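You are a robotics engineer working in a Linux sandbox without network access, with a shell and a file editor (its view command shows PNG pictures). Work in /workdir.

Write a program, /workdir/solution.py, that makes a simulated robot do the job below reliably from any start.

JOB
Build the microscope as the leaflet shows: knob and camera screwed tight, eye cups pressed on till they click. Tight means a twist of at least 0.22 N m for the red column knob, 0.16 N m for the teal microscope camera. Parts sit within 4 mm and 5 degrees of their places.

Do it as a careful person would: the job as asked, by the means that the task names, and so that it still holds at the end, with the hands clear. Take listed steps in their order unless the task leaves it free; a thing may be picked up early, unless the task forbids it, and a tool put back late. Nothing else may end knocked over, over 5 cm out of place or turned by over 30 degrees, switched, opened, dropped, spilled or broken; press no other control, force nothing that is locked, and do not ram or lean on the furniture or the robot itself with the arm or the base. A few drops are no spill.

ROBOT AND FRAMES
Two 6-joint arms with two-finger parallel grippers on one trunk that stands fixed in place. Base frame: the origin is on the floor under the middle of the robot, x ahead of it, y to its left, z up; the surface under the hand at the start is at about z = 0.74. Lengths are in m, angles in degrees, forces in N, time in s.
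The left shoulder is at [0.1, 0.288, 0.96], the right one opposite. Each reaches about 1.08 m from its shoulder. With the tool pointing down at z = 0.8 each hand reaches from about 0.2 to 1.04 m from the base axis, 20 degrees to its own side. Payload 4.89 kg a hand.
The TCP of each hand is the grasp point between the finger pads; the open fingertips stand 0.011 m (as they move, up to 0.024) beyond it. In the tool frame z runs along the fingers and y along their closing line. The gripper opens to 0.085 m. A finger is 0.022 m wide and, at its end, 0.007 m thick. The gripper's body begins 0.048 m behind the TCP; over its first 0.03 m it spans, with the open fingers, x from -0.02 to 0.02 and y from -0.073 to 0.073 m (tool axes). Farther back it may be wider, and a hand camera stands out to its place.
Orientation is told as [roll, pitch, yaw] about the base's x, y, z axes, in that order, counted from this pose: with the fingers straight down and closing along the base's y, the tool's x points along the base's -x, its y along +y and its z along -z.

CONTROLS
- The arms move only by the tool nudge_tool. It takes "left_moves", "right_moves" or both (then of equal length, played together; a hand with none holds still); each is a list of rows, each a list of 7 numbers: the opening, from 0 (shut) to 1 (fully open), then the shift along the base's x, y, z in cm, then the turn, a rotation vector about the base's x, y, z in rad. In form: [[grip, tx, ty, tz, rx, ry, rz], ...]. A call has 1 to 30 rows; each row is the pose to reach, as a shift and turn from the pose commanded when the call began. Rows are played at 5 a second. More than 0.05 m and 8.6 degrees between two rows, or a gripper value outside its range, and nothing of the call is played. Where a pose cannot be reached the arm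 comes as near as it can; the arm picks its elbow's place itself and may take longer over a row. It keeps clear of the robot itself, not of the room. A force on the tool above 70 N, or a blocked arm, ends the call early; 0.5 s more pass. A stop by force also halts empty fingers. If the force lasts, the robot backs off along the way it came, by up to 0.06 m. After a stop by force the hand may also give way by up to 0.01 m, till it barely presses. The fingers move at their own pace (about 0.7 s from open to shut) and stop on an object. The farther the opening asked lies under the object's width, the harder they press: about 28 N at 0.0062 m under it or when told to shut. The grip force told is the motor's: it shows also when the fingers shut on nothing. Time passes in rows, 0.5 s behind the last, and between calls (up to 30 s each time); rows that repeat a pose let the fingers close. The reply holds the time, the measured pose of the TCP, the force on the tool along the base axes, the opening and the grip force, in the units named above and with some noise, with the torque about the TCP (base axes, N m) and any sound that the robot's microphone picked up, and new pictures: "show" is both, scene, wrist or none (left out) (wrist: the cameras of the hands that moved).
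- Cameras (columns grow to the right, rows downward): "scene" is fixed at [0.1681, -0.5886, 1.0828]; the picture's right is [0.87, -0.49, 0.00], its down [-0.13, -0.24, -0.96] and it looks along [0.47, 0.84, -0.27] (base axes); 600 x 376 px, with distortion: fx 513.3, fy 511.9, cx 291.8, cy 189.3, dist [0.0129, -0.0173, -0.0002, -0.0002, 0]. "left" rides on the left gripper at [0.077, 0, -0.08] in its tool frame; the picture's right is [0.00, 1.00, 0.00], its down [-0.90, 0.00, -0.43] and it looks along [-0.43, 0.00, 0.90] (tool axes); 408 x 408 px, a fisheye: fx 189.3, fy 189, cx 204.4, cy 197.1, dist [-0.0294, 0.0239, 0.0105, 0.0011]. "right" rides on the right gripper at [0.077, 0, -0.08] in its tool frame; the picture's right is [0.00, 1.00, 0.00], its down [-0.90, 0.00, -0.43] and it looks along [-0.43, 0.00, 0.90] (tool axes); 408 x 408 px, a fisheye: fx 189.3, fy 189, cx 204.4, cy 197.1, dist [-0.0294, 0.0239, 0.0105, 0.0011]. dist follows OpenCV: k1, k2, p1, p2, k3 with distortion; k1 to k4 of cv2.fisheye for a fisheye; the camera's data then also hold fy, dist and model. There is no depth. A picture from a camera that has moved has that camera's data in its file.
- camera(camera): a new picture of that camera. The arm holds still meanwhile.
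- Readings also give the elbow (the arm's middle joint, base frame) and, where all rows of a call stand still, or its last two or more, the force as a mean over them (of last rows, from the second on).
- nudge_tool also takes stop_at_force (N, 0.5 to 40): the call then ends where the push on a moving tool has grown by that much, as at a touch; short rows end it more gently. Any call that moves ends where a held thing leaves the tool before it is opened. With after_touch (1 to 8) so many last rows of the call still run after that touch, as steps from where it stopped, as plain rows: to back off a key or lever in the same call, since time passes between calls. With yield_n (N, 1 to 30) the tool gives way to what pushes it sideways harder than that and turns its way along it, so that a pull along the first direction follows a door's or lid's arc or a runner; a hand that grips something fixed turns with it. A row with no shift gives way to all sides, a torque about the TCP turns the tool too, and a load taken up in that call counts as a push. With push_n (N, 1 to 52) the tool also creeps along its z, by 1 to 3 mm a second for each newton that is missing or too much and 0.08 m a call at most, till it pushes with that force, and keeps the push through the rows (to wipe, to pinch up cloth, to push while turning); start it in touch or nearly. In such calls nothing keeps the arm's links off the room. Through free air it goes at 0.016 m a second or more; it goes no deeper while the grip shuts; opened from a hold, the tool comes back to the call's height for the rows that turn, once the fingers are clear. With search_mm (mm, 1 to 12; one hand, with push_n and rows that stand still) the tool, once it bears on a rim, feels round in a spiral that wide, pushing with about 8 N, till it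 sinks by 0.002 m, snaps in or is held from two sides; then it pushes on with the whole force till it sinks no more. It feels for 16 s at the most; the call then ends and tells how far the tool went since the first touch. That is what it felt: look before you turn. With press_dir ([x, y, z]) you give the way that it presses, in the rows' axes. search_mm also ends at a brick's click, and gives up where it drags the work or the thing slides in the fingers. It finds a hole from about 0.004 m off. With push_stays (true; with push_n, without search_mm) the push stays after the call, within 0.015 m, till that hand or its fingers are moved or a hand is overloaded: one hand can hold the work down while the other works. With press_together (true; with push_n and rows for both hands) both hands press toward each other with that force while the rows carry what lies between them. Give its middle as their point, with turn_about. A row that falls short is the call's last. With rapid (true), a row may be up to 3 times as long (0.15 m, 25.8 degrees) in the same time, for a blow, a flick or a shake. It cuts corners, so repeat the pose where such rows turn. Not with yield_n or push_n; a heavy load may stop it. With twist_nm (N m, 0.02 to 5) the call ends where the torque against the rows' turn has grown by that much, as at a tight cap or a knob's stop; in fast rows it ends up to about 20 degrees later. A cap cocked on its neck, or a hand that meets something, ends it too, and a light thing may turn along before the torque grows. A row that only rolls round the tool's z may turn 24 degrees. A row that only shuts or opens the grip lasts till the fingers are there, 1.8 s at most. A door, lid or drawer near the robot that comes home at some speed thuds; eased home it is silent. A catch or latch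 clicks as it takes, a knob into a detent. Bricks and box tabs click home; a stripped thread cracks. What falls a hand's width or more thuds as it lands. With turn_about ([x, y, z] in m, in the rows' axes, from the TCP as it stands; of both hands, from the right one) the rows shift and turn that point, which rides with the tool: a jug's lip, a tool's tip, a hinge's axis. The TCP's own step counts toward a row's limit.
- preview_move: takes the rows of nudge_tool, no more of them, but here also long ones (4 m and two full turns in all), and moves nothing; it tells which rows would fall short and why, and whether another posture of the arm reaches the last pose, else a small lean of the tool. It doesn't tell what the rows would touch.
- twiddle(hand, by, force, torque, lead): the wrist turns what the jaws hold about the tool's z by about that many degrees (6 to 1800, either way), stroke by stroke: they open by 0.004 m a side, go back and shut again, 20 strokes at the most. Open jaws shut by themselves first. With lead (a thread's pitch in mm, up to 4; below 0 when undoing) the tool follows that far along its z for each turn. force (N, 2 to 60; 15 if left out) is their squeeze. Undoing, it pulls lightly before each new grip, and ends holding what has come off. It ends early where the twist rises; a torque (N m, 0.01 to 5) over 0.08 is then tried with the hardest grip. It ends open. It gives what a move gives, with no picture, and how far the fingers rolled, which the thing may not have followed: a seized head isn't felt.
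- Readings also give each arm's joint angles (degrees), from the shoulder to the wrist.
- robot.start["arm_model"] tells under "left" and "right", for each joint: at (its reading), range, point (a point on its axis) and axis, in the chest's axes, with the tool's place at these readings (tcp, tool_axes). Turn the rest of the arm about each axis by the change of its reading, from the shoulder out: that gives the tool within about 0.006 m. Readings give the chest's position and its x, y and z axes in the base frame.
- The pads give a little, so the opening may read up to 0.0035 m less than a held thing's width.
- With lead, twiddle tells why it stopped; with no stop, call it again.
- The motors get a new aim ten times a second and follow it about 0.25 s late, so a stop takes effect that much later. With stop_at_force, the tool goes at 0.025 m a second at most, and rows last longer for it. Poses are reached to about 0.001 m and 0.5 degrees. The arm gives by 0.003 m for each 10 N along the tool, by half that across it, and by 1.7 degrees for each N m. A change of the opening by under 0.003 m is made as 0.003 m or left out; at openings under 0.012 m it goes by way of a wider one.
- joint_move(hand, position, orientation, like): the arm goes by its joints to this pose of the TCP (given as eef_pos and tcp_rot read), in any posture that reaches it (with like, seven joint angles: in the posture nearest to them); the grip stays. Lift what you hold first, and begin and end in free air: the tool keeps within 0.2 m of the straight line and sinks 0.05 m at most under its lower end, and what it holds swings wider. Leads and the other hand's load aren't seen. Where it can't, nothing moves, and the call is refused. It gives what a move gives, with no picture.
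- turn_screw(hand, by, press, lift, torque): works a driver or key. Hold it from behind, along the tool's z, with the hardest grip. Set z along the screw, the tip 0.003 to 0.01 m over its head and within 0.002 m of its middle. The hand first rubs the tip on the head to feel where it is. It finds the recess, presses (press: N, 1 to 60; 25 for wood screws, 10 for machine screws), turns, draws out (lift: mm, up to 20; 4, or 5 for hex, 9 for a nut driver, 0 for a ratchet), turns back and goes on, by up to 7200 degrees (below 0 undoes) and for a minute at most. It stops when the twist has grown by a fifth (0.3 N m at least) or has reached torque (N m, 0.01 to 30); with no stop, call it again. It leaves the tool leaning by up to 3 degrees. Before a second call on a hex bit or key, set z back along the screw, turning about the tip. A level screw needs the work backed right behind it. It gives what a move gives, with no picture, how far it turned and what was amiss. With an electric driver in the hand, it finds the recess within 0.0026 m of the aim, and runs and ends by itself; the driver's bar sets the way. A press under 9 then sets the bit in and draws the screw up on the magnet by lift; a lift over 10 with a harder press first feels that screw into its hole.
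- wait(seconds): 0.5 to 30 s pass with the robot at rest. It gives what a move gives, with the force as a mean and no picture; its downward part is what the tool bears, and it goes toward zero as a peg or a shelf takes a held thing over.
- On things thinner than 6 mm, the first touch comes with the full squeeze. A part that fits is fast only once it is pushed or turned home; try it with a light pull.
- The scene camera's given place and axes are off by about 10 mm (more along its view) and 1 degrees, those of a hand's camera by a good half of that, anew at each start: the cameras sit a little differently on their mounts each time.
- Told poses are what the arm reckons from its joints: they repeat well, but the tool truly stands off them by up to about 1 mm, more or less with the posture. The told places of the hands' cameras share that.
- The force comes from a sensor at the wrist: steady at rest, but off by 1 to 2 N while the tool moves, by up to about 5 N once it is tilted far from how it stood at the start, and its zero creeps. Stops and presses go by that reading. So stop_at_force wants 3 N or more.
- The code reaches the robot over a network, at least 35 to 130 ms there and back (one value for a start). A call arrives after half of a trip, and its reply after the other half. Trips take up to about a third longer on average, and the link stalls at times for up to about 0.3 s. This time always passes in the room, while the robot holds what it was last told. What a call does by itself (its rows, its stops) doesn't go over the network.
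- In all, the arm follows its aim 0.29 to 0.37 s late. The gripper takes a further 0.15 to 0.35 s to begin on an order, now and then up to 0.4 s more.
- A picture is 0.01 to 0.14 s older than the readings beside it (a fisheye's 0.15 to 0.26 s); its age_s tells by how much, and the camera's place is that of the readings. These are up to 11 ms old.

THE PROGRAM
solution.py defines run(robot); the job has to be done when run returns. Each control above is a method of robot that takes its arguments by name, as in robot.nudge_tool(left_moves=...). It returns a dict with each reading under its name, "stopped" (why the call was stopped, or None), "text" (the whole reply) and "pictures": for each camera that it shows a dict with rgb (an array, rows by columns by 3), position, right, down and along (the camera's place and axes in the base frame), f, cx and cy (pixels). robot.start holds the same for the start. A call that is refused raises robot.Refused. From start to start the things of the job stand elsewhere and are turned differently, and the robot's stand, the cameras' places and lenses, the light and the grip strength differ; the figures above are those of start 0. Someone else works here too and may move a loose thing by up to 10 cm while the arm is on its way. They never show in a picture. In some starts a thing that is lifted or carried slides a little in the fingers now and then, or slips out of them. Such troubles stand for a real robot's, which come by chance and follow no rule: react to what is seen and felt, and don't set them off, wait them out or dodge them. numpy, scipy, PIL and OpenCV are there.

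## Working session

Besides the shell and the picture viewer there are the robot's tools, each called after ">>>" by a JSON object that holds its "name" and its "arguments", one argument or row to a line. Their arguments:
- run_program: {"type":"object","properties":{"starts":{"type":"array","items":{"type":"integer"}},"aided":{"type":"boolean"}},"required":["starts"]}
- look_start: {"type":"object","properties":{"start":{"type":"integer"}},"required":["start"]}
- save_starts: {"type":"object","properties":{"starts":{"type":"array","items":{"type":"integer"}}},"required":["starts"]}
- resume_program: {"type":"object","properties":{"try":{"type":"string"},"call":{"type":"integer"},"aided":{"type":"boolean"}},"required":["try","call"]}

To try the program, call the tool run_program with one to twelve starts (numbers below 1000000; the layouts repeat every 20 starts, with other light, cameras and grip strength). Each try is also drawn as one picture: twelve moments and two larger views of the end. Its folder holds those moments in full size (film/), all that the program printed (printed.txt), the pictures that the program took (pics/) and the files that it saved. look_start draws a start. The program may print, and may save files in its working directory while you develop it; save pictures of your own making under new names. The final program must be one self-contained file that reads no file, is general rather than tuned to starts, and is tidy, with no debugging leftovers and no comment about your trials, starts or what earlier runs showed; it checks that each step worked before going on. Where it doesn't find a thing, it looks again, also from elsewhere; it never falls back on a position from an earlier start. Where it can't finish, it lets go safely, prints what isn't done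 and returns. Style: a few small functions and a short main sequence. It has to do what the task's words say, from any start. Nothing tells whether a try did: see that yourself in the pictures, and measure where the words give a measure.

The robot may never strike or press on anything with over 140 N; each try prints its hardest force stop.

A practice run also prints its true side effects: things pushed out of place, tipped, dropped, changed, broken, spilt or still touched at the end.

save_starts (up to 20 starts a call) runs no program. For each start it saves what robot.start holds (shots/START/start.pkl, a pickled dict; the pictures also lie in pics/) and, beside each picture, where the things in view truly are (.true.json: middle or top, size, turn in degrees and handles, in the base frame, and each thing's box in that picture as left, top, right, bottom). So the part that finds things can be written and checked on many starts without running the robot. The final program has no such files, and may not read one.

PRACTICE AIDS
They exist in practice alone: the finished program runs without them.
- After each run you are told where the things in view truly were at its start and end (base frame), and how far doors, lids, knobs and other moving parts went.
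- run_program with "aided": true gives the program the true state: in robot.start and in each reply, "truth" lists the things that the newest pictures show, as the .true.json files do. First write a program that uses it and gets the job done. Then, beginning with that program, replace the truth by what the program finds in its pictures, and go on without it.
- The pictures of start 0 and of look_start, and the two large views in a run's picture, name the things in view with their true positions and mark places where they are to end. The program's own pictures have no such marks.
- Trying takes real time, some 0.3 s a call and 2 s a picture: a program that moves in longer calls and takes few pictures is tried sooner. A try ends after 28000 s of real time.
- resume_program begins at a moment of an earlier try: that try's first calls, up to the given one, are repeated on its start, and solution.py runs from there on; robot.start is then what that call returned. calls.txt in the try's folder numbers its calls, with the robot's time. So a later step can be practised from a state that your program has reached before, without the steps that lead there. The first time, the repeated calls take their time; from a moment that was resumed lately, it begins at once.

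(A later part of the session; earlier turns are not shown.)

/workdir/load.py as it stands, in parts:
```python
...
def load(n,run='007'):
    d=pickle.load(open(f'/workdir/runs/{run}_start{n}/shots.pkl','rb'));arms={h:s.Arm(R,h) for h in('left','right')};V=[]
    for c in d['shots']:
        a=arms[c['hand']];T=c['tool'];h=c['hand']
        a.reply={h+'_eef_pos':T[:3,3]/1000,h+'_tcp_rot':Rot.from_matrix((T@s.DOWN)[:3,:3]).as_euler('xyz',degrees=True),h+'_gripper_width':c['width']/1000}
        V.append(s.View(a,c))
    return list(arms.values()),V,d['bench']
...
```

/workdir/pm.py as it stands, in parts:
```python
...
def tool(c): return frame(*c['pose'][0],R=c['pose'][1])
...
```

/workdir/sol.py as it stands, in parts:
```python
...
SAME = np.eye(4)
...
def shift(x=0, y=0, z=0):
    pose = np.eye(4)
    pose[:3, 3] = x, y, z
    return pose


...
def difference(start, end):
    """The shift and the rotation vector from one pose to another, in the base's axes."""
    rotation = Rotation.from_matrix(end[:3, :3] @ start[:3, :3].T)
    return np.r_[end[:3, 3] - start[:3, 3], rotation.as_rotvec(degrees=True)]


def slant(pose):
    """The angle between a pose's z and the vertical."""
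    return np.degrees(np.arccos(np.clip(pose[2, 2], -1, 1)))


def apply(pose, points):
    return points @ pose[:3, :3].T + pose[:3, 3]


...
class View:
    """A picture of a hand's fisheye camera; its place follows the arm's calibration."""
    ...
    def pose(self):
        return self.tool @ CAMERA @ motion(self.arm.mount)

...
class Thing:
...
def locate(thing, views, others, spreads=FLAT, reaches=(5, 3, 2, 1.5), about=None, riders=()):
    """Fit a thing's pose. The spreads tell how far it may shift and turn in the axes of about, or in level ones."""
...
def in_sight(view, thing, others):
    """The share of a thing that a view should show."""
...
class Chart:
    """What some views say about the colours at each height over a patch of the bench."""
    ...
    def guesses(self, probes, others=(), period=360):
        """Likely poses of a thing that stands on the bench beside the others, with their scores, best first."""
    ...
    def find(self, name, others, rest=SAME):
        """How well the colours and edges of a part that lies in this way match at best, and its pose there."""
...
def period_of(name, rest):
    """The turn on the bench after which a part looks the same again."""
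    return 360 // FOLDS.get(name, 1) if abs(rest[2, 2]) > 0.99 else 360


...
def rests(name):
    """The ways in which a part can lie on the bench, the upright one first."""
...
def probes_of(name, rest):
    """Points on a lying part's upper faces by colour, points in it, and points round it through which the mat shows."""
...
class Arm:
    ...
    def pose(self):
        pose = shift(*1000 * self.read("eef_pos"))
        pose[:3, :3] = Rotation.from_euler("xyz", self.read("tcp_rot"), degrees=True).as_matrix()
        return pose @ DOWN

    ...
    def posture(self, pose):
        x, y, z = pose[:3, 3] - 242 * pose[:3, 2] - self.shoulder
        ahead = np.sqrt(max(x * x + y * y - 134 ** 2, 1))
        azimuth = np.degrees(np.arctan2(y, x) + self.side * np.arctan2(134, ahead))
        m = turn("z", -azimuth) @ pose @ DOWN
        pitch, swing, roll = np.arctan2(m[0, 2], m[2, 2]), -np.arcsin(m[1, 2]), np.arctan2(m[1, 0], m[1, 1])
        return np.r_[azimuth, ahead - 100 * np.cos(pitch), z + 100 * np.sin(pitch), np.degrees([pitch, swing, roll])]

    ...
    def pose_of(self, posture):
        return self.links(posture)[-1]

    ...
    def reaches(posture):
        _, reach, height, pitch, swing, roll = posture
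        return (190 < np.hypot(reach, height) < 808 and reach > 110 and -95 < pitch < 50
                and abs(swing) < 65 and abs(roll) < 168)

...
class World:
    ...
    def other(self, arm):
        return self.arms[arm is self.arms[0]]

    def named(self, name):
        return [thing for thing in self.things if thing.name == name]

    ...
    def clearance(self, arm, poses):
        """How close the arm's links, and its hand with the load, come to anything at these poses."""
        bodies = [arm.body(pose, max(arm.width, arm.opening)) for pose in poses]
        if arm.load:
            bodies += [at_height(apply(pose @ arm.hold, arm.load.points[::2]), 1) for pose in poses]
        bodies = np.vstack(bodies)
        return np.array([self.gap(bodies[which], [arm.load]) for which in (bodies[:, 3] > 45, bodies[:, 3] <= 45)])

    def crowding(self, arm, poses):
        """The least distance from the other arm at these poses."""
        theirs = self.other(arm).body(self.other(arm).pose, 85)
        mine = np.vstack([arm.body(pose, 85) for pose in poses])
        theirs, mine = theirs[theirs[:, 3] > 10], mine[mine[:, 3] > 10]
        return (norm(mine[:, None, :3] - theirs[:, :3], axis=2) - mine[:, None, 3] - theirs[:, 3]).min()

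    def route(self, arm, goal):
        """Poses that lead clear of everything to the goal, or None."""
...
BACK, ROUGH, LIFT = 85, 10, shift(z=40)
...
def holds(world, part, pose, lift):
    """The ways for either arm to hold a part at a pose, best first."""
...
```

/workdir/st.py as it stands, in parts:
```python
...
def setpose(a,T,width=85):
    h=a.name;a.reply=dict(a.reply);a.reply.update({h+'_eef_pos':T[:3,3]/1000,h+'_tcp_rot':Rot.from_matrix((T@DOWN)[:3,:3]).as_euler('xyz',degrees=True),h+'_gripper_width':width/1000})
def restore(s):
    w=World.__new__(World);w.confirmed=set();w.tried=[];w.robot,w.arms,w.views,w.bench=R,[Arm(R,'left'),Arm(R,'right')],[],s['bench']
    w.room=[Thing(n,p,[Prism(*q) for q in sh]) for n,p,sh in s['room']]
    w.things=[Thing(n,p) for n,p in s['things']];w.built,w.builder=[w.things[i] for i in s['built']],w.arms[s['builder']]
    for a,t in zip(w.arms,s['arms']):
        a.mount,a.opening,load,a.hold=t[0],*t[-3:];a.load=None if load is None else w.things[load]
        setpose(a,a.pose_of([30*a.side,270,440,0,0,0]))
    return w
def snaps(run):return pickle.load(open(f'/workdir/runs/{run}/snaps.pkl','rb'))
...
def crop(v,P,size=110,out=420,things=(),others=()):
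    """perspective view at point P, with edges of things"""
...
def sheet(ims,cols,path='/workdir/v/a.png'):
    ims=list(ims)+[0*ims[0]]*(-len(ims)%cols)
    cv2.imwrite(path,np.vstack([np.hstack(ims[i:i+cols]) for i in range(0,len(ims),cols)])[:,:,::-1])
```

```bash
cd /workdir && for r in 104 115 116; do echo == $r; grep "again\|TRUTH\|dropped\|TROUBLE\|DEFEAT\|NO \|MISSING\|UPRIGHT\|DIRECT\|plan" runs/017_start$r/log.txt | sed 's/-0\.00/0/g; s/0\.00/0/g; s/\.00//g' | cut -c1-150; done
```

```text
== 104
  43  122.9 dropped focus arm 40
  52  142.8 again focus arm [0.57 0.26 0.11 0.13 0.13] [603.30 507.15 740] 0 [-11.50 -4.82 0 0 0 -76.05]
  52  142.8 TRUTH [([0.603, 0.507, 0.765], 0)] belief [603.30 507.15 765] 0
  52  142.8 plan 0.01 left focus arm [0 56 48.08 0 0 90] 44  0 0 lean 0 0
  52  142.8 UPRIGHT
  60  167.9 dropped eye cup -55
  69  187.9 again eye cup [0.41 0.17] [541.74 196.98 740] 0 [12.79 -2.36 0 0 0 0.01]
  69  187.9 TRUTH [([0.423, 05, 0.747], 0)] belief [541.74 196.98 747.40] 0
  69  187.9 plan 1.44 left eye cup [-3.01 0 28.91 0 -10 0] 33.80  0 30 lean 10 38.95
  69  187.9 UPRIGHT
  76  205.4 NO DROP the hand did not get hold of the adapter
  85  224.3 again adapter [0.15 0.56 0.25] [448.09 329.27 754.65] 90.07 [33.65 98.34 14.65 70.11 85.35 -103.25]
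  93  245.9 dropped knob -55
 102  265.7 again knob [0.81 0.38] [617.86 -19.35 740] 0 [54.32 -16.19 0 0 0 -0.01]
 102  265.7 TRUTH [([0.618, -0.019, 0.748], 180)] belief [617.86 -19.35 748.25] 180
 102  265.7 plan 115.60 left knob [16.53 0 -7.53 0 135 0] 33.60 FERRY 180 90 lean 45 46.14
 115  304.4 TRUTH [([0.592, 0.013, 0.757], 90)] belief [591.69 11.82 756.72] 90
 115  304.4 plan 7.83 left knob [-13.31 0 26.45 0 -50 0] 33.60 FERRY 90 0 lean 40.13 50
 129  338.3 TRUTH [([0.478, 0.132, 0.748], 0)] belief [477.32 131.77 748.25] 0
 129  338.3 plan 0 left knob [0 0 26.38 0 0 0] 33.60  0 0 lean 0 0
 129  338.3 UPRIGHT
 137  358.0 dropped zoom body -55
 146  379.3 again zoom body [0.10 0.13 0.18 0.18 0.11 0.12 0.16 0.62] [583.33 179.31 810.32] 133.21 [-23.89 -61.90 70.32 116.86 84.72 -50.42]
 146  379.3 MISSING camera 0.15
 155  408.8 again camera [0.25 0.14 0.47 0.35] [533.21 80.48 758.67] 89.58 [-27.93 -17.73 18.67 63.09 86.97 -98.49]
 155  408.8 TRUTH [([0.574, 0.15, 0.781], 134)] belief [573.91 150.14 781.53] 133.21
 155  408.8 plan 111.97 left zoom body [-12.47 0 52.66 0 -105 0] 56 FERRY 133.21 68.64 lean 28.21 36.53
 168  450.5 TRUTH [([0.624, 0.046, 0.773], 68)] belief [624.05 44.91 772.22] 68.64
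 168  450.5 plan 4.70 left zoom body [-8.94 0 72.33 0 -40 0] 56  68.64 0 lean 28.78 40
 181  475.7 DIRECT
 190  498.9 dropped jaw -55
 199  519.6 again jaw [0.70 0.34 0.61 0.25] [474.10 713.55 740] 0 [-0.31 11.58 0 0 0 -0.06]
 199  519.6 TRUTH [([0.474, 0.714, 0.752], 0), ([0.408, 0.382, 0.752], 0)] belief [474.10 713.55 752.40] 0
 199  519.6 plan 1.10 left jaw [0 -3.20 39.98 7.85 -7.85 89.75] 16  0 0 lean 10 10
 199  519.6 UPRIGHT
 208  544.7 dropped eyepiece -55
 217  564.6 again eyepiece [0.38 0.12 0.42] [668.93 -16.33 788.10] 178.85 [-45.55 48.73 48.10 0.03 -178.85 -0.10]
 217  564.6 TRUTH [([0.489, 0.049, 0.764], 0), ([0.669, -0.016, 0.764], 180)] belief [668.44 -16.30 763.80] 178.85
 217  564.6 plan 119.41 right eyepiece [11.85 0 8.47 0 150 0] 30 FERRY 178.85 90 lean 31.13 60
 233  614.7 TRUTH [([0.489, 0.049, 0.764], 0), ([0.416, 0.221, 0.755], 90)] belief [416.87 221.20 754.82] 90
 233  614.7 plan 6.47 right eyepiece [-11.38 0 48.23 0 -40 0] 30  90 30 lean 50 64.14
 233  614.7 TROUBLE the right arm has no free way
 233  614.7 TRUTH [([0.489, 0.049, 0.764], 0), ([0.416, 0.221, 0.755], 90)] belief [416.87 221.20 754.82] 90
 233  614.7 plan 6.47 right eyepiece [-11.38 0 48.23 0 -40 0] 30  90 30 lean 50 64.14
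 233  614.7 TROUBLE the right arm has no free way
 233  614.7 TRUTH [([0.489, 0.049, 0.764], 0), ([0.416, 0.221, 0.755], 90)] belief [416.87 221.20 754.82] 90
 233  614.7 plan 6.71 right eyepiece [11.38 0 48.23 0 40 0] 30  90 30 lean 50 27.04
 233  614.7 TROUBLE the right arm has no free way
 233  614.7 TRUTH [([0.489, 0.049, 0.764], 0), ([0.416, 0.221, 0.755], 90)] belief [416.87 221.20 754.82] 90
 233  614.7 plan 6.71 right eyepiece [11.38 0 48.23 0 40 0] 30  90 30 lean 50 27.04
 233  614.7 TROUBLE the right arm has no free way
 233  614.7 TRUTH [([0.489, 0.049, 0.764], 0), ([0.416, 0.221, 0.755], 90)] belief [416.87 221.20 754.82] 90
 233  614.7 plan 7.48 right eyepiece [-11.38 0 48.23 0 -40 0] 30  90 30 lean 50 67.35
 233  614.7 TROUBLE the right arm has no free way
 233  614.7 TRUTH [([0.489, 0.049, 0.764], 0), ([0.416, 0.221, 0.755], 90)] belief [416.87 221.20 754.82] 90
 233  614.7 plan 7.84 right eyepiece [11.38 0 48.23 0 40 0] 30  90 30 lean 50 34.50
 233  614.7 TROUBLE the right arm has no free way
 242  658.2 dropped head 0
 251  678.0 again head [0.40 0.10 0.07 0.12 0.10 0.11 0.13 0.12 0.09] [809.18 19.86 740] 0 [-0.35 26.80 0 0 0 32.58]
 251  678.0 TRUTH [([0.81, 0.019, 0.77], 0)] belief [809.67 19.09 769.92] 0
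 251  678.0 plan 0.88 left head [0 22 26.92 0 0 90] 56  0 0 lean 0 0
 251  678.0 UPRIGHT
 259  697.6 dropped long spacer -55
 268  721.0 again long spacer [0.21 0.55 0.32] [547.03 -54.13 758.09] 90.96 [31.72 56.84 18.09 65.93 72.52 -64.85]
 268  721.0 TRUTH [([0.549, -0.074, 0.758], 90)] belief [548.92 -74.03 757.76] 90.96
 268  721.0 plan 7.31 right long spacer [-11.01 0 44.79 0 -40 0] 36  90.96 0 lean 50.96 40
 281  748.5 DIRECT
== 115
  43  126.6 dropped knob -55
  52  146.9 again knob [0.86 0.25] [806.71 10.27 740] 0 [7.74 -5.47 0 0 0 0.01]
  52  146.9 TRUTH [([0.807, 0.011, 0.748], 0)] belief [806.71 10.27 748.25] 0
  52  146.9 plan 0 left knob [0 0 26.38 0 0 0] 33.60  0 0 lean 0 0
  52  146.9 UPRIGHT
  60  168.2 dropped camera -55
  69  188.3 again camera [0.26 0.32 0.23 0.13] [634.46 105.66 777.80] 179.15 [-76.79 1.37 37.80 120.78 -132.64 -0.94]
  78  211.0 again camera [0.26 0.33 0.24 0.15] [633.98 105.47 776.96] 179.65 [-77.27 1.17 36.96 -120.57 133.19 0.01]
  78  211.0 TRUTH [([0.511, 0.378, 0.761], 0)] belief [634.06 105.55 757.96] 179.65
  78  211.0 plan 115.17 left camera [16.20 0 12.80 0 135 0] 37.80 FERRY 179.65 90 lean 45.23 45
 100  274.6 again camera [0.26 0.14 0.51 0.27] [735.61 100.01 758.20] 88.74 [3.25 4.38 -0.55 -128.54 -123.51 -1.96]
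 100  274.6 TRUTH [([0.511, 0.378, 0.761], 0)] belief [749.27 113.22 758.62] 88.74
 100  274.6 plan 7.94 left camera [-12.96 0 46.16 0 -50 0] 37.80 FERRY 88.74 0 lean 38.77 50
 113  304.8 TRUTH [([0.511, 0.378, 0.761], 0)] belief [747.16 109.89 759] 0
 113  304.8 plan 0.05 left camera [0 0 45.92 0 0 0] 37.80  0 0 lean 0 0
 113  304.8 UPRIGHT
 121  324.0 dropped adapter -55
 130  344.1 again adapter [0.12 0.31 0.26] [672.37 444.73 754.89] 92.68 [8.93 56.71 14.89 64.71 100.34 -111.39]
 130  344.1 TRUTH [([0.666, 0.423, 0.754], 90)] belief [664.77 424.59 753.88] 92.68
 130  344.1 plan 6.07 left adapter [-13.55 0 46.65 0 -50 0] 30.30  92.68 0 lean 42.68 50
 143  372.5 DIRECT
 151  392.8 dropped short spacer -55
 160  413.4 again short spacer [0.66 0.29 0.16] [675.27 80.14 740] 0 [-40.55 46 0 0 0 67.03]
 160  413.4 TRUTH [([0.675, 0.08, 0.751], 180)] belief [675.27 80.14 751] 0
 160  413.4 plan 0.93 left short spacer [0 0 28.12 0 0 0] 36  0 0 lean 0 0
 160  413.4 UPRIGHT
 168  432.7 dropped eyepiece 0
 177  452.4 again eyepiece [0.40 0.10 0.26] [891.35 291.97 740] 0 [0.22 0.07 0 0 0 0]
 177  452.4 TRUTH [([0.892, 0.292, 0.764], 0), ([0.74, -0.138, 0.764], 0)] belief [891.35 291.97 764.30] 0
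 177  452.4 plan 0.04 left eyepiece [0 0 46.71 0 0 0] 30  0 30 lean 0 30
 177  452.4 UPRIGHT
 185  473.4 dropped eye cup -55
 194  493.8 again eye cup [0.51 0.14] [658.20 1.31 740] 0 [12.68 -7.57 0 0 0 0.01]
 194  493.8 TRUTH [([0.659, 01, 0.747], 0), ([0.589, 0.115, 0.747], 0)] belief [658.20 1.31 747.40] 0
 194  493.8 plan 0 left eye cup [0 0 27.36 0 0 0] 33.80  0 30 lean 0 30
 194  493.8 UPRIGHT
 202  517.8 dropped head -40
 211  539.1 again head [0.26 0.08 0.08 0.08 0.08 0.09 0.11 0.11 0.09] [941.71 -39.68 740] 0 [9.79 5.87 0 0 0 -54.37]
 221  575.0 again head [0.31 0.08 0.07 0.10 0.08 0.08 0.09 0.10 0.10] [941.74 -39.68 740] 0 [9.81 5.87 0 0 0 -54.35]
 230  617.0 again head [0.36 0.09 0.08 0.10 0.09 0.09 0.11 0.11 0.11] [941.98 -39.36 740] 0 [10.06 6.19 0 0 0 -54.21]
 230  617.0 MISSING eyepiece 0.15
 239  658.5 again eyepiece [0.49 0.07 0.34] [739.70 -138.28 740] 0 [-0.23 -0.84 0 0 0 0]
 239  658.5 TRUTH [([0.941, -0.04, 0.77], 0)] belief [941.24 -39.90 769.92] 0
 239  658.5 plan 6.26 left head [-7.67 18.87 58.03 7.85 -29.31 29.31] 30  0 0 lean 30 30
 239  658.5 UPRIGHT
 247  682.2 dropped zoom body -55
 256  703.6 again zoom body [0.08 0.06 0.06 0.07 0.07 0.07 0.06 0.06] [792.40 402.32 740] 0 [120.21 177.08 0 0 0 85.71]
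 265  737.1 again zoom body [0.09 0.07 0.10 0.10 0.08 0.08 0.05 0.20] [952.93 -14.15 810.96] 136.10 [280.74 -239.39 70.96 -165.97 -3.70 66.88]
 274  778.6 again zoom body [0.09 0.06 0.08 0.07 0.09 0.08 0.06 0.10] [908.17 -37.49 810.85] 135.22 [235.98 -262.74 70.85 -71.75 118.66 28.95]
 283  822.2 again zoom body [0.08 0.06 0.06 0.07 0.08 0.07 0.04 0.08] [746.44 -129.72 811.06] 132.87 [74.25 -354.97 71.06 137.25 59.55 -59.43]
 309  919.0 again zoom body [0.08 0.07 0.08 0.06 0.07 0.06 0.04 0.05] [884.89 289.62 756.98] 69.83 [212.70 64.37 16.98 2.05 69.81 -3.06]
 309  919.0 DEFEAT the zoom body is not to be found
 317  969.8 dropped long spacer -55
 326  992.5 again long spacer [0.16 0.50 0.23] [526.37 267.30 757.57] 89.84 [-132.58 -78.66 17.57 -79.43 61.68 79.22]
 326  992.5 MISSING zoom body 0.02
 335 1018.8 again zoom body [0.08 0.05 0.07 0.07 0.07 0.07 0.06 0.06] [803.46 403.13 740] 0 [131.27 177.89 0 0 0 11.75]
 344 1052.9 again zoom body [0.10 0.06 0.09 0.09 0.08 0.08 0.05 0.21] [952.12 -13.34 811.01] 134.98 [279.93 -238.59 71.01 -165.70 -2.21 68.67]
 353 1096.6 again zoom body [0.09 0.06 0.08 0.07 0.08 0.07 0.06 0.07] [936.79 206.03 740] 0 [264.60 -19.22 0 0 0 24.30]
== 116
  43  127.1 dropped long spacer 55
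  52  149.3 again long spacer [0.23 0.41 0.24] [896.45 258.74 758.07] 89.77 [-36.69 8.90 18.07 -74.39 65.37 74.27]
  52  149.3 TRUTH [([0.894, 0.279, 0.758], 90)] belief [894.01 278.59 758.15] 89.77
  52  149.3 NO PLAN
  60  171.2 dropped eye cup -55
  69  191.3 again eye cup [0.09 0.58] [886.03 -3.90 756.58] 89.79 [125.76 -17.08 16.58 -0.74 126.71 -127.18]
  69  191.3 TRUTH [([0.556, -0.023, 0.747], 0)] belief [886.12 -11.30 756.61] 89.79
  69  191.3 plan 118.75 left eye cup [-22.56 0 3.95 0 -105 0] 33.80 FERRY 89.79 90 lean 33.33 15
  82  225.7 TRUTH [([0.556, -0.023, 0.747], 0)] belief [768.01 20.22 756.87] 90
  82  225.7 plan 5.69 right eye cup [-8.68 0 29.73 0 -30 0] 33.80  90 30 lean 60 55.02
  95  252.1 DIRECT
 103  271.9 dropped jaw 40
 112  296.2 again jaw [0.19 0.54 0.28 0.21] [730.44 690.90 747.74] 88.21 [3.48 6.20 7.74 -98.08 42.23 101.29]
 112  296.2 TRUTH [([0.722, 0.7, 0.748], 90), ([0.615, 0.613, 0.752], 0)] belief [721.90 699.88 748.13] 88.21
 112  296.2 plan 0.27 left board holder [0 0 23.09 0 0 0] 50 FERRY 0 0 lean 0 0
 125  349.5 TRUTH [([0.722, 0.7, 0.748], 90), ([0.615, 0.613, 0.752], 0)] belief [721.90 699.88 748.13] 88.21
 125  349.5 plan 115.78 left jaw [16.01 0 -8.01 0 135 0] 40 FERRY 88.21 90 lean 46.79 45
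 138  386.6 TRUTH [([0.619, 0.411, 0.748], 90), ([0.615, 0.613, 0.752], 0)] belief [618.54 410.89 747.75] 90
 138  386.6 plan 17.60 left jaw [-19.61 0 31.82 0 -60 0] 40 FERRY 90 0 lean 30 60
 152  421.7 TRUTH [([0.617, 0.407, 0.753], 0), ([0.615, 0.613, 0.752], 0)] belief [616.60 407.26 752.40] 0
 152  421.7 plan 0.15 left jaw [0 0 38.45 0 0 90] 16  0 0 lean 0 0
 152  421.7 UPRIGHT
 160  442.4 dropped zoom body -55
 169  462.7 again zoom body [0.10 0.46 0.13 0.28 0.21 0.22 0.07 0.15] [630.25 121.56 767.60] 89.60 [-163.77 36.98 27.60 -81.56 43.84 -43.81]
 169  462.7 TRUTH [([0.665, 0.145, 0.768], 90)] belief [665.22 144.90 767.90] 89.60
 169  462.7 plan 16.38 left zoom body [0 -8.23 54.75 46.72 -46.72 80.93] 69.50 FERRY 89.60 0 lean 29.60 60
 182  503.6 TRUTH [([0.708, 0.11, 0.782], 0)] belief [706.72 111.55 782.05] 0
 182  503.6 plan 0.48 left zoom body [0 0 69.92 0 0 0] 56  0 0 lean 0 0
 182  503.6 UPRIGHT
 184  508.7 MISSING knob 0.27
 184  508.7 NO DROP something is not as it was
 193  528.4 again knob [0.61 0.24] [575.38 109.91 740] 0 [-4.90 -2.76 0 0 0 0]
 202  551.2 again adapter [0.15 0.20 0.24] [737.28 103.93 783.08] 179.18 [96.25 -40.34 43.08 -23.48 -177.78 -0.74]
 211  574.1 again adapter [0.11 0.22 0.19] [624.08 152.56 755.15] 88.47 [-16.95 8.29 15.15 96.17 70.99 -122]
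 220  597.9 again adapter [0.14 0.16 0.20] [600.83 131.99 783] 178.02 [-40.21 -12.28 43 -23.52 -177.93 3.01]
 229  624.5 again adapter [0.13 0.16 0.21] [600.09 131.11 782.99] 178.52 [-40.95 -13.16 42.99 23.44 177.82 2.09]
 238  650.0 again adapter [0.09 0.19 0.20] [600.17 131.06 782.99] 178.43 [-40.87 -13.21 42.99 23.48 178.07 2.38]
 247  673.1 again adapter [0.08 0.23 0.20] [620.95 157.34 755.18] 93 [-20.08 13.07 15.18 88.09 80.71 -110.70]
 273  749.1 again adapter [0.36 0.15 0.31] [1140.56 -256.12 740] 0 [499.52 -400.39 0 0 0 15]
 282  787.0 again adapter [0.11 0.15 0.19] [600.77 133.26 782.94] 175.49 [-40.26 -11.01 42.94 23.46 177.92 -7.03]
 290  826.5 dropped short spacer -55
 299  849.0 again short spacer [0.61 0.27 0.15] [816.19 -16.79 740] 0 [-4.87 61.02 0 0 0 27.09]
 299  849.0 TRUTH [([0.816, -0.017, 0.751], 180)] belief [816.19 -16.79 751] 0
 299  849.0 plan 1 left short spacer [0 0 28.12 0 0 0] 36  0 0 lean 0 0
 299  849.0 UPRIGHT
 307  873.2 dropped eyepiece -40
 316  896.7 again eyepiece [0.14 0.43 0.24] [871.72 76.38 754.95] 91.74 [-13.97 3.23 14.95 -109.54 -11.74 97.71]
 316  896.7 MISSING adapter 0.05
 325  923.6 again adapter [0.16 0.24 0.19] [721.80 138.32 755.02] 90.32 [80.76 -5.95 15.02 25.82 94.94 -69.43]
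 334  949.4 again adapter [0.11 0.19 0.19] [622.38 154.32 755.36] 89.01 [-18.66 10.05 15.36 91.76 74.16 -118.59]
 343  976.2 again adapter [0.14 0.16 0.19] [604.18 133.39 783.12] 178.47 [-36.85 -10.88 43.12 23.35 177.61 -2]
 352 1003.9 again adapter [0.10 0.19 0.10] [782.08 428.27 755.05] 90.48 [141.05 284 15.05 -108.73 -14.32 100.49]
 378 1078.7 again adapter [0.43 0.16 0.39] [1140.52 -255.72 740] 0 [499.49 -399.99 0 0 0 15]
 387 1113.3 again adapter [0.33 0.16 0.19] [1043.36 -186.23 740] 0 [402.32 -330.50 0 0 0 15]
 387 1113.3 TRUTH [([0.849, 0.085, 0.755], 90), ([0.63, 0.055, 0.764], 0)] belief [848.59 83.79 754.21] 91.74
 387 1113.3 plan 18.63 right eyepiece [-16.14 0 33.32 0 -75 0] 30 FERRY 91.74 0 lean 16.74 75
 395 1191.6 TROUBLE the eyepiece slipped out of the hand
 405 1338.8 again eyepiece [0.15 0.39 0.22] [871.34 76.99 754.74] 90.76 [1.50 -2.97 14.74 -108.32 -10.77 97.91]
 405 1338.8 TRUTH [([0.849, 0.085, 0.755], 90), ([0.63, 0.055, 0.764], 0)] belief [848.32 84.74 754.41] 90.76
 405 1338.8 plan 18.85 right eyepiece [-16.14 0 33.32 0 -75 0] 30 FERRY 90.76 0 lean 15.76 75
 421 1398.5 TRUTH [([0.618, 0.199, 0.764], 0), ([0.63, 0.055, 0.764], 0)] belief [618.53 199.78 764.30] 0
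 421 1398.5 plan 0 left eyepiece [0 0 46.71 0 0 0] 30  0 30 lean 0 30
 421 1398.5 UPRIGHT
 429 1419.6 dropped focus arm 0
 438 1441.2 again focus arm [0.61 0.26 0.09 0.10 0.12] [829.95 459.66 740] 0 [-0.76 0.13 0 0 0 -100.27]
 438 1441.2 TRUTH [([0.83, 0.46, 0.765], 0)] belief [829.95 459.66 765] 0
 438 1441.2 plan 0.03 left focus arm [0 56 48.08 0 0 90] 44  0 0 lean 0 0
 438 1441.2 UPRIGHT
 447 1476.0 dropped camera -55
 456 1498.4 again camera [0.36 0.12 0.48 0.28] [704.77 -28.01 758.71] 89.96 [-11.09 -4.49 18.71 126.96 -0.12 -127.05]
 456 1498.4 TRUTH [([0.604, 0.135, 0.759], 65)] belief [685.77 -28.08 758.73] 89.96
 456 1498.4 plan 6.39 left camera [-8.46 0 48.35 0 -30 0] 37.80 FERRY 89.96 0 lean 59.96 30
 469 1534.3 TRUTH [([0.604, 0.135, 0.759], 65)] belief [679.16 -40.02 759] 0
 469 1534.3 plan 0.01 left camera [0 0 45.92 0 0 0] 37.80  0 0 lean 0 0
 469 1534.3 UPRIGHT
```

```bash
cd /workdir && cat > rv.py <<'E'
"""rebuild views of a run from its pics"""
import st,pickle,glob,json,re
from sol import *
def state_at(run,call):
    fs=sorted(glob.glob(f'runs/{run}/state_*.pkl'),key=lambda f:int(f.split('_')[-1][:-4]))
    f=[f for f in fs if int(f.split('_')[-1][:-4])<=call][-1];s=pickle.load(open(f,'rb'));w=st.restore(s)
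    for i in s.get('missing',()):w.things[i].missing=True
    return w
def campose(c):
    T=np.eye(4);T[:3,:3]=np.c_[c['right'],c['down'],c['along']];U,_,V=np.linalg.svd(T[:3,:3]);T[:3,:3]=U@V;T[:3,3]=1000*np.array(c['position']);return T
def pics(run):
    cams=[int(l.split()[0]) for l in open(f'runs/{run}/calls.txt') if l.rstrip().endswith('camera')]
    fs=[f for f in sorted(glob.glob(f'runs/{run}/pics/*.json')) if '/000_' not in f]
    assert len(cams)==len(fs),(len(cams),len(fs))
    return dict(zip(cams,fs))
def views(run,w,lo,hi,width=85):
    told={}
    for c in pickle.load(open(f'runs/{run}/views.pkl','rb'))[2:]:told[c['hand']]=inv(c['tool'])@campose(c)
    V=[]
    for n,f in pics(run).items():
        if lo<=n<=hi:
            c=json.load(open(f));c['rgb']=cv2.imread(f[:-4]+'png')[:,:,::-1].copy();h=f.split('_')[-1][:-5];a=w.arms[h=='right']
            st.setpose(a,campose(c)@inv(told[h]),width);V.append(View(a,c));V[-1].n=n
    return V
E
export OMP_NUM_THREADS=1 OPENBLAS_NUM_THREADS=1; python - <<'E'
from rv import *
run='017_start109';w=state_at(run,113);P=np.array([522,-126,755.])
V=views(run,w,114,122)+views(run,w,193,201)
print([(v.n,round(norm(v.pose[:3,3]-P))) for v in V])
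st.sheet([st.crop(v,P,160,300) for v in V],4)
E
```

```text
[(115, 294), (117, 336), (119, 343), (122, 287), (194, 353), (196, 296), (198, 317), (201, 366)]
```

View /workdir/v/a.png

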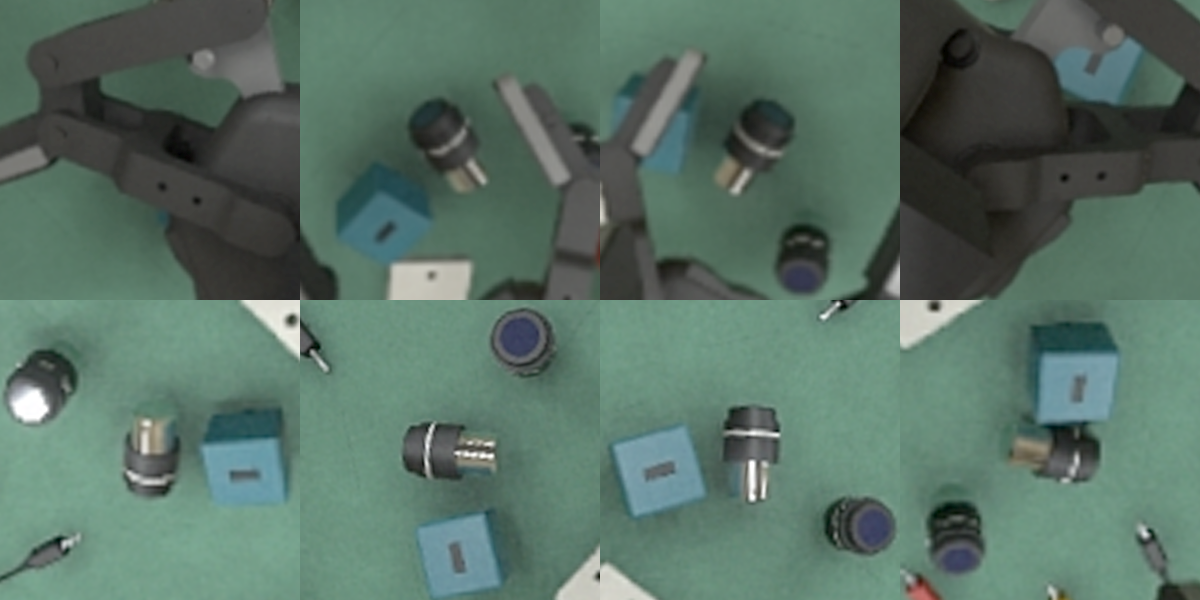

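```bash
cd /workdir && export OMP_NUM_THREADS=1 OPENBLAS_NUM_THREADS=1; cat > t.py <<'E'
from rv import *
run='017_start109';w=state_at(run,113);P=np.array([522,-126,755.])
th=[t for t in w.things if t.missing][0];print(th.name,th.pose[:3,3])
others=[t for t in w.things if t is not th]
for lo,hi in (114,122),(114,131),(114,140),(193,201):
    V=views(run,w,lo,hi);C=Chart(V,w.bench,P,80)
    for rest in rests(th.name):
        out=[]
        for score,place in itertools.islice(C.guesses(probes_of(th.name,rest),others,period_of(th.name,rest)),3):
            t=Thing(th.name,place@rest);vs=sorted(V,key=lambda view: norm(view.pose[:3, 3] - place[:3, 3]))[:7]
            m=locate(t,vs,others,(10,10,1,4,4,10),(4,2.5,1.5));out.append(f'{score:.2f}*{m.share:.2f}({m.count:.0f}) {apply(t.pose,np.array([0,0,24])).round()} {t.pose[:3,2].round(1)}')
        print(lo,hi,round(slant(rest)),' | '.join(out))
E
python t.py
```

```text
eyepiece [ 600.75 -201.7   740.  ]
114 122 0 0.51*0.21(87) [ 533. -141.  764.] [-0.1 -0.   1. ] | 0.45*0.14(50) [ 473. -153.  764.] [0. 0. 1.] | 0.42*0.06(24) [ 497. -179.  764.] [ 0. -0.  1.]
114 122 90 0.62*0.24(108) [ 523. -127.  755.] [ 0.6 -0.8  0. ] | 0.60*0.25(91) [ 522. -129.  754.] [-0.7  0.7 -0. ] | 0.55*0.18(73) [ 533. -134.  755.] [ 0.1  1.  -0. ]
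114 122 180 0.61*0.29(102) [ 533. -138.  765.] [-0.1  0.  -1. ] | 0.54*0.12(36) [ 473. -153.  765.] [ 0. -0. -1.] | 0.53*0.11(35) [466. -95. 765.] [-0.  0. -1.]
114 131 0 0.49*0.17(127) [ 535. -139.  764.] [-0. -0.  1.] | 0.43*0.10(65) [471. -72. 764.] [ 0. -0.  1.] | 0.42*0.10(64) [ 475. -155.  764.] [-0.  0.  1.]
114 131 90 0.61*0.14(107) [ 520. -123.  755.] [ 0.6 -0.8  0. ] | 0.60*0.18(121) [ 523. -133.  756.] [-0.7  0.7  0.1] | 0.56*0.10(75) [ 532. -128.  756.] [0.3 1.  0. ]
114 131 180 0.57*0.19(118) [ 535. -140.  765.] [-0. -0. -1.] | 0.52*0.04(23) [477. -88. 765.] [-0. -0. -1.] | 0.50*0.10(52) [ 477. -150.  765.] [ 0.  0. -1.]
114 140 0 0.44*0.11(79) [ 526. -131.  764.] [0.1 0.  1. ] | 0.41*0.08(48) [ 474. -155.  764.] [-0.  0.  1.] | 0.40*0.06(41) [474. -72. 764.] [ 0. -0.  1.]
114 140 90 0.65*0.21(158) [ 521. -127.  754.] [ 0.7 -0.7 -0. ] | 0.62*0.17(126) [ 523. -130.  756.] [-0.7  0.7  0. ] | 0.57*0.11(74) [ 530. -125.  755.] [0.2 1.  0. ]
114 140 180 0.55*0.17(106) [ 530. -136.  765.] [ 0.  0. -1.] | 0.50*0.08(49) [475. -73. 765.] [-0. -0. -1.] | 0.47*0.08(38) [ 477. -152.  765.] [ 0.  0. -1.]
193 201 0 0.47*0.38(147) [ 523. -125.  764.] [0. 0. 1.] | 0.26*0.17(67) [ 508. -100.  764.] [-0. -0.  1.] | 0.24*0.28(93) [ 462. -124.  764.] [ 0. -0.  1.]
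193 201 90 0.64*0.63(218) [ 521. -124.  755.] [ 0.7 -0.7  0. ] | 0.56*0.28(109) [ 527. -122.  755.] [-0.3  1.   0. ] | 0.46*0.35(87) [ 531. -120.  754.] [ 0.7  0.7 -0. ]
193 201 180 0.71*0.41(135) [ 525. -127.  765.] [-0.1 -0.  -1. ] | 0.46*0.22(75) [ 510. -107.  765.] [ 0.  0. -1.] | 0.28*0.13(38) [ 465. -122.  765.] [-0.  0. -1.]
```

```bash
cd /workdir && export OMP_NUM_THREADS=1 OPENBLAS_NUM_THREADS=1; cat > t.py <<'E'
from rv import *
run='017_start109';w=state_at(run,113);P=np.array([522,-126,755.])
th=[t for t in w.things if t.missing][0]
others=[t for t in w.things if t is not th]
V=views(run,w,193,201);C=Chart(V,w.bench,P,80);m,T=C.find('eyepiece',others,rests('eyepiece')[1]);print(m,[a.mount for a in w.arms])
cam=w.named('camera')[0];ims=[]
for v in views(run,w,114,201):
    t=Thing('eyepiece',T)
    if in_sight(v,t,others)>.5 and norm(v.pose[:3,3]-P)<450:
        m=locate(t,[v],others,(10,10,0,0,0,10),(4,2.5,1.5));c=Thing('camera',cam.pose);m2=locate(c,[v],set(others)-{cam})
        print(v.n,v.arm.name,round(norm(v.pose[:3,3]-P)),f'{m.share:.2f}',apply(t.pose,np.array([0,0,24])).round(1),t.pose[:3,2].round(2),f'cam {m2.share:.2f}',difference(cam.pose,c.pose)[[0,1,5]])
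        ims.append(st.crop(v,P,90,240,[Thing('eyepiece',T)]))
st.sheet(ims[:15],5)
E
python t.py
```

```text
0.39851516 [array([ -7.33,  -3.91, -11.03,  -0.  ,   0.57,   0.6 ]), array([-1.01,  1.64,  2.77,  0.02, -0.82,  0.19])]
115 right 294 0.19 [ 521.4 -126.7  754.9] [ 0.66 -0.75  0.01] cam 0.27 [ 3.43 -5.18 -9.96]
117 right 336 0.47 [ 521.8 -127.6  754.9] [ 0.72 -0.7   0.01] cam 0.65 [ 0.22 -3.51  1.46]
119 right 343 0.54 [ 522.9 -127.6  754.9] [ 0.73 -0.68  0.01] cam 0.47 [ 1.35 -2.53 -0.56]
122 right 287 0.14 [ 524.3 -127.1  754.9] [ 0.7  -0.71  0.01] cam 0.31 [-0.15  0.45  4.9 ]
124 right 280 0.01 [ 517.9 -120.8  754.9] [ 0.72 -0.69  0.01] cam 0.00 [ 0.22  0.07 -0.  ]
126 right 323 0.24 [ 521.5 -124.9  754.9] [ 0.66 -0.75  0.01] cam 0.37 [ 0.16 -2.42 -1.27]
131 right 336 0.20 [ 518.9 -125.4  754.9] [ 0.75 -0.66  0.01] cam 0.64 [ 0.65 -1.3   0.8 ]
133 right 308 0.51 [ 520.6 -126.   754.9] [ 0.7  -0.71  0.01] cam 0.59 [-0.8  -1.24  1.04]
135 right 354 0.46 [ 519.4 -125.7  754.9] [ 0.71 -0.7   0.01] cam 0.53 [-1.12 -3.39  1.  ]
140 right 423 0.49 [ 523.6 -125.8  754.9] [ 0.71 -0.7   0.01] cam 0.69 [ 1.61 -1.08 -0.51]
154 right 418 0.66 [ 521.  -127.6  754.9] [ 0.69 -0.72  0.01] cam 0.86 [-0.53 -2.37  1.  ]
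156 right 341 0.58 [ 522.  -127.6  754.9] [ 0.71 -0.71  0.01] cam 0.84 [ 0.52 -2.43  1.48]
158 right 375 0.64 [ 520.6 -127.7  754.9] [ 0.71 -0.71  0.01] cam 0.76 [-0.69 -2.11  0.54]
160 right 349 0.54 [ 520.8 -125.5  754.9] [ 0.69 -0.73  0.01] cam 0.73 [-1.6  -0.94  0.64]
162 right 360 0.46 [ 520.8 -124.   754.9] [ 0.72 -0.69  0.01] cam 0.87 [ 1.32 -0.62  0.31]
177 left 347 0.62 [ 522.8 -125.   754.9] [ 0.74 -0.68  0.01] cam 0.85 [0.74 0.9  0.7 ]
179 left 352 0.69 [ 520.  -123.8  754.9] [ 0.71 -0.7   0.01] cam 0.79 [-1.29  1.54  1.41]
181 left 430 0.69 [ 520.1 -124.9  754.9] [ 0.69 -0.72  0.01] cam 0.92 [-1.15  0.72 -0.55]
184 left 436 0.64 [ 521.2 -125.3  754.9] [ 0.7  -0.71  0.01] cam 0.90 [-0.16 -0.49  0.7 ]
186 left 341 0.06 [ 524.5 -118.6  754.9] [ 0.74 -0.67  0.01] cam 0.83 [-0.62  0.47  2.88]
194 left 353 0.71 [ 520.9 -123.3  754.9] [ 0.71 -0.7   0.01] cam 0.91 [-0.06  1.02  1.12]
196 left 296 0.65 [ 521.  -123.7  754.9] [ 0.72 -0.69  0.01] cam 0.54 [0.24 2.14 3.12]
198 left 317 0.63 [ 519.8 -124.7  754.9] [ 0.71 -0.7   0.01] cam 0.45 [-3.22  0.96  0.55]
201 left 366 0.52 [ 522.  -124.3  754.9] [ 0.66 -0.75  0.01] cam 0.89 [-0.34 -0.64  0.99]
```

View /workdir/v/a.png

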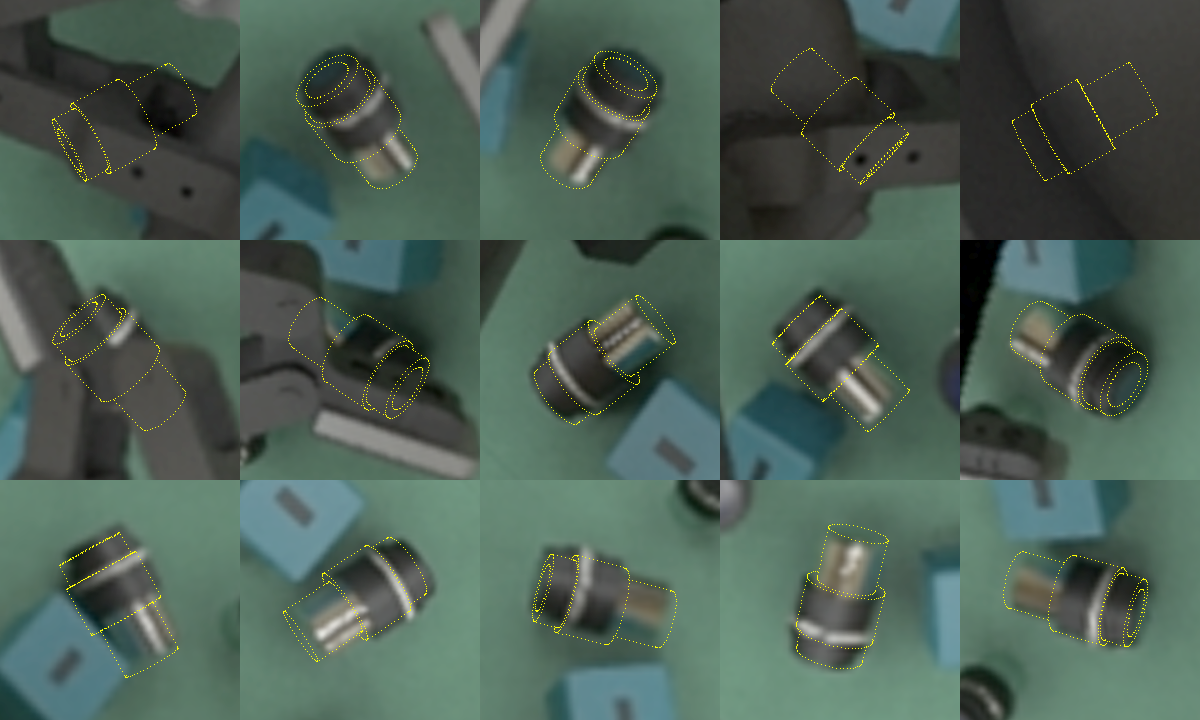

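```bash
cd /workdir && export OMP_NUM_THREADS=1 OPENBLAS_NUM_THREADS=1; cat > t.py <<'E'
from rv import *
ims=[]
for run in '017_start116','017_start104':
  for s in st.snaps(run):
    if s['tag'] in('pre','down'):
        w,arm,v=st.at(s)
        t=min(w.things[2:],key=lambda t:norm(t.pose[:3,3]-apply(arm.pose,np.array([0,0,85.]))))
        if t.name in('eyepiece','adapter') and slant(t.pose)>45:
            P=apply(t.pose,t.points.mean(0));print(run,s['n'],t.name,slant(t.pose))
            ims+=[st.crop(v,P,70,300),st.crop(v,P,70,300,[t])]
st.sheet(ims[:12],4)
E
python t.py
```

```text
017_start116 390 eyepiece 91.74433141732872
017_start116 409 eyepiece 90.76312675820365
017_start104 221 eyepiece 178.8457182986766
017_start104 233 eyepiece 90.00000000000001
```

View /workdir/v/a.png

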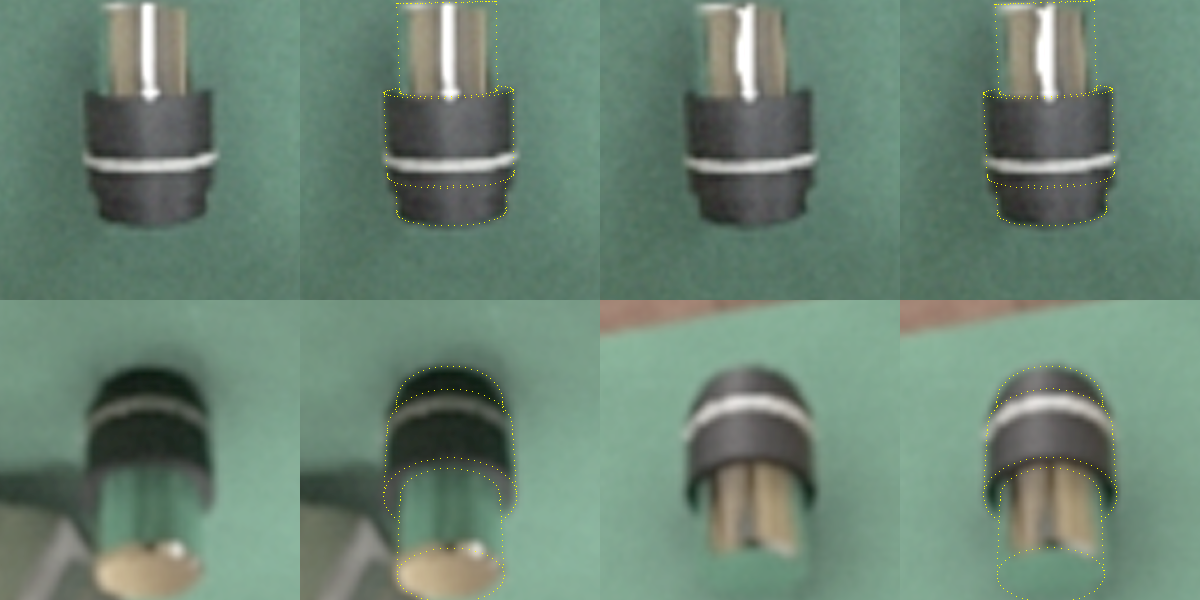

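```bash
cd /workdir && export OMP_NUM_THREADS=1 OPENBLAS_NUM_THREADS=1; cat > t.py <<'E'
from rv import *
run='017_start104';s=[s for s in st.snaps(run) if s['n']==233][0];w,arm,v=st.at(s)
print(arm.name,arm.posture(arm.pose),arm.reaches(arm.posture(arm.pose)),w.clearance(arm,[arm.pose]))
p=min(w.named('eyepiece'),key=lambda t:norm(t.pose[:2,3]-[416,221]))
for h in holds(w,p,p.pose,LIFT)[:6]:
    goal=h.pose@h.grasp.tool@shift(z=-BACK);h.arm.opening=h.grasp.ajar
    print(h.arm.name,round(h.cost,1),h.arm.posture(goal),w.clearance(h.arm,[goal]),w.crowding(h.arm,[goal]),bool(w.route(h.arm,goal)))
for az in range(30,-70,-10):
    a=w.other(arm);goal=a.pose_of([az*a.side,270,440,0,0,0]);print(az,w.clearance(a,[goal]),end=' ')
print(difference(SAME,w.bench))
E
python t.py; sed -n 215,240p runs/017_start104/calls.txt | tr '\n' ';'
```

```text
right [ 32.22 782.07  44.83  49.76  39.29 -28.3 ] True [30. 30.]
right 6.3 [ 71.9  605.17   9.72  -3.83 -49.89 -85.  ] [30.   24.58] -98.32978855073364 False
right 6.5 [ 71.9  605.17   9.72  -3.83 -49.89  95.  ] [30. 30.] -98.32978855073368 False
right 6.9 [ 74.61 610.21 -34.36  -0.88 -60.   -88.99] [30.   13.73] -93.79738136646469 False
right 7.0 [ 74.61 610.21 -34.36  -0.88 -60.    91.01] [30. 30.] -93.79738136646469 False
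right 7.3 [ 68.5  601.04  49.25  -5.52 -39.68 -81.39] [30. 30.] -61.03129276390041 False
right 7.5 [ 68.5  601.04  49.25  -5.52 -39.68  98.61] [30. 30.] -61.03129276390041 False
30 [30. 30.] 20 [30. 30.] 10 [30. 30.] 0 [30. 30.] -10 [30. 30.] -20 [30. 30.] -30 [30. 30.] -40 [30. 30.] -50 [30. 30.] -60 [30. 30.] [344. 792. 740.   0.   0.   0.]
215 562.3 s nudge_tool;216 564.6 s nudge_tool;217 564.7 s camera;218 581.9 s nudge_tool;219 589.2 s nudge_tool;220 590.3 s nudge_tool;221 590.4 s camera;222 592.0 s nudge_tool;223 595.4 s nudge_tool;224 597.1 s nudge_tool;225 598.6 s nudge_tool;226 605.3 s nudge_tool;227 606.6 s nudge_tool;228 606.7 s camera;229 608.2 s nudge_tool;230 611.4 s nudge_tool;231 612.9 s nudge_tool;232 614.7 s nudge_tool;233 614.8 s camera;234 639.4 s nudge_tool;235 645.6 s nudge_tool;236 645.7 s camera;237 647.2 s nudge_tool;238 650.7 s nudge_tool;239 652.7 s nudge_tool;240 654.2 s nudge_tool;
```

```bash
cd /workdir && export OMP_NUM_THREADS=1 OPENBLAS_NUM_THREADS=1; grep -n "" runs/017_start115/log.txt | sed -n '/drop zoom/,/again zoom/p' | cut -c1-200; cat > t.py <<'E'
from rv import *
run='017_start115';w=state_at(run,247);print(difference(SAME,w.bench))
V=views(run,w,240,256)+views(run,w,284,309)[:7]
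print([(v.n,v.arm.name) for v in V])
st.sheet([cv2.resize(v.rgb,(300,300)) for v in V],4)
E
python t.py
```

```text
123: 239  658.5 CHECKPOINT ==== drop zoom body
124: 241  668.1 rival 212.95 211.87 [0.01 0.01 0.00 0.00 0.00 179.97]
125: 241  668.1 before grasp 0.77 [0.16 -0.29 0.00 0.00 0.00 -0.49]
126: 244  675.8 gripped None 56.10 [32.20] [0.40 1.20 2.20 -0.16 0.14 -0.01] [0.36 0.28 -0.88 0.02 -0.14 0.15]
127: 247  682.2 HEARD heard: thud [13.67 314.23 -2.30 -41.48 -39.87 -35.59]
128: 247  682.2 dropped zoom body -55
129: 247  682.2 CHECKPOINT == zoom body
130: 248  685.5 HEARD heard: thud, thud [-5.78 487.75 230.96 -10.00 0.33 0.18]
131: 256  703.6 again zoom body [0.08 0.06 0.06 0.07 0.07 0.07 0.06 0.06] [792.40 402.32 740.00] 0.00 [120.21 177.08 0.00 0.00 0.00 85.71]
[496. 740. 740.   0.   0.   0.]Traceback (most recent call last):
  File "/workdir/t.py", line 3, in <module>
    V=views(run,w,240,256)+views(run,w,284,309)[:7]
      ~~~~~^^^^^^^^^^^^^^^
  File "/workdir/rv.py", line 20, in views
    for n,f in pics(run).items():
               ~~~~^^^^^
  File "/workdir/rv.py", line 12, in pics
    cams=[int(l.split()[0]) for l in open(f'runs/{run}/calls.txt') if l.rstrip().endswith('camera')]
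                                     ~~~~^^^^^^^^^^^^^^^^^^^^^^^^^
FileNotFoundError: [Errno 2] No such file or directory: 'runs/017_start115/calls.txt'
```

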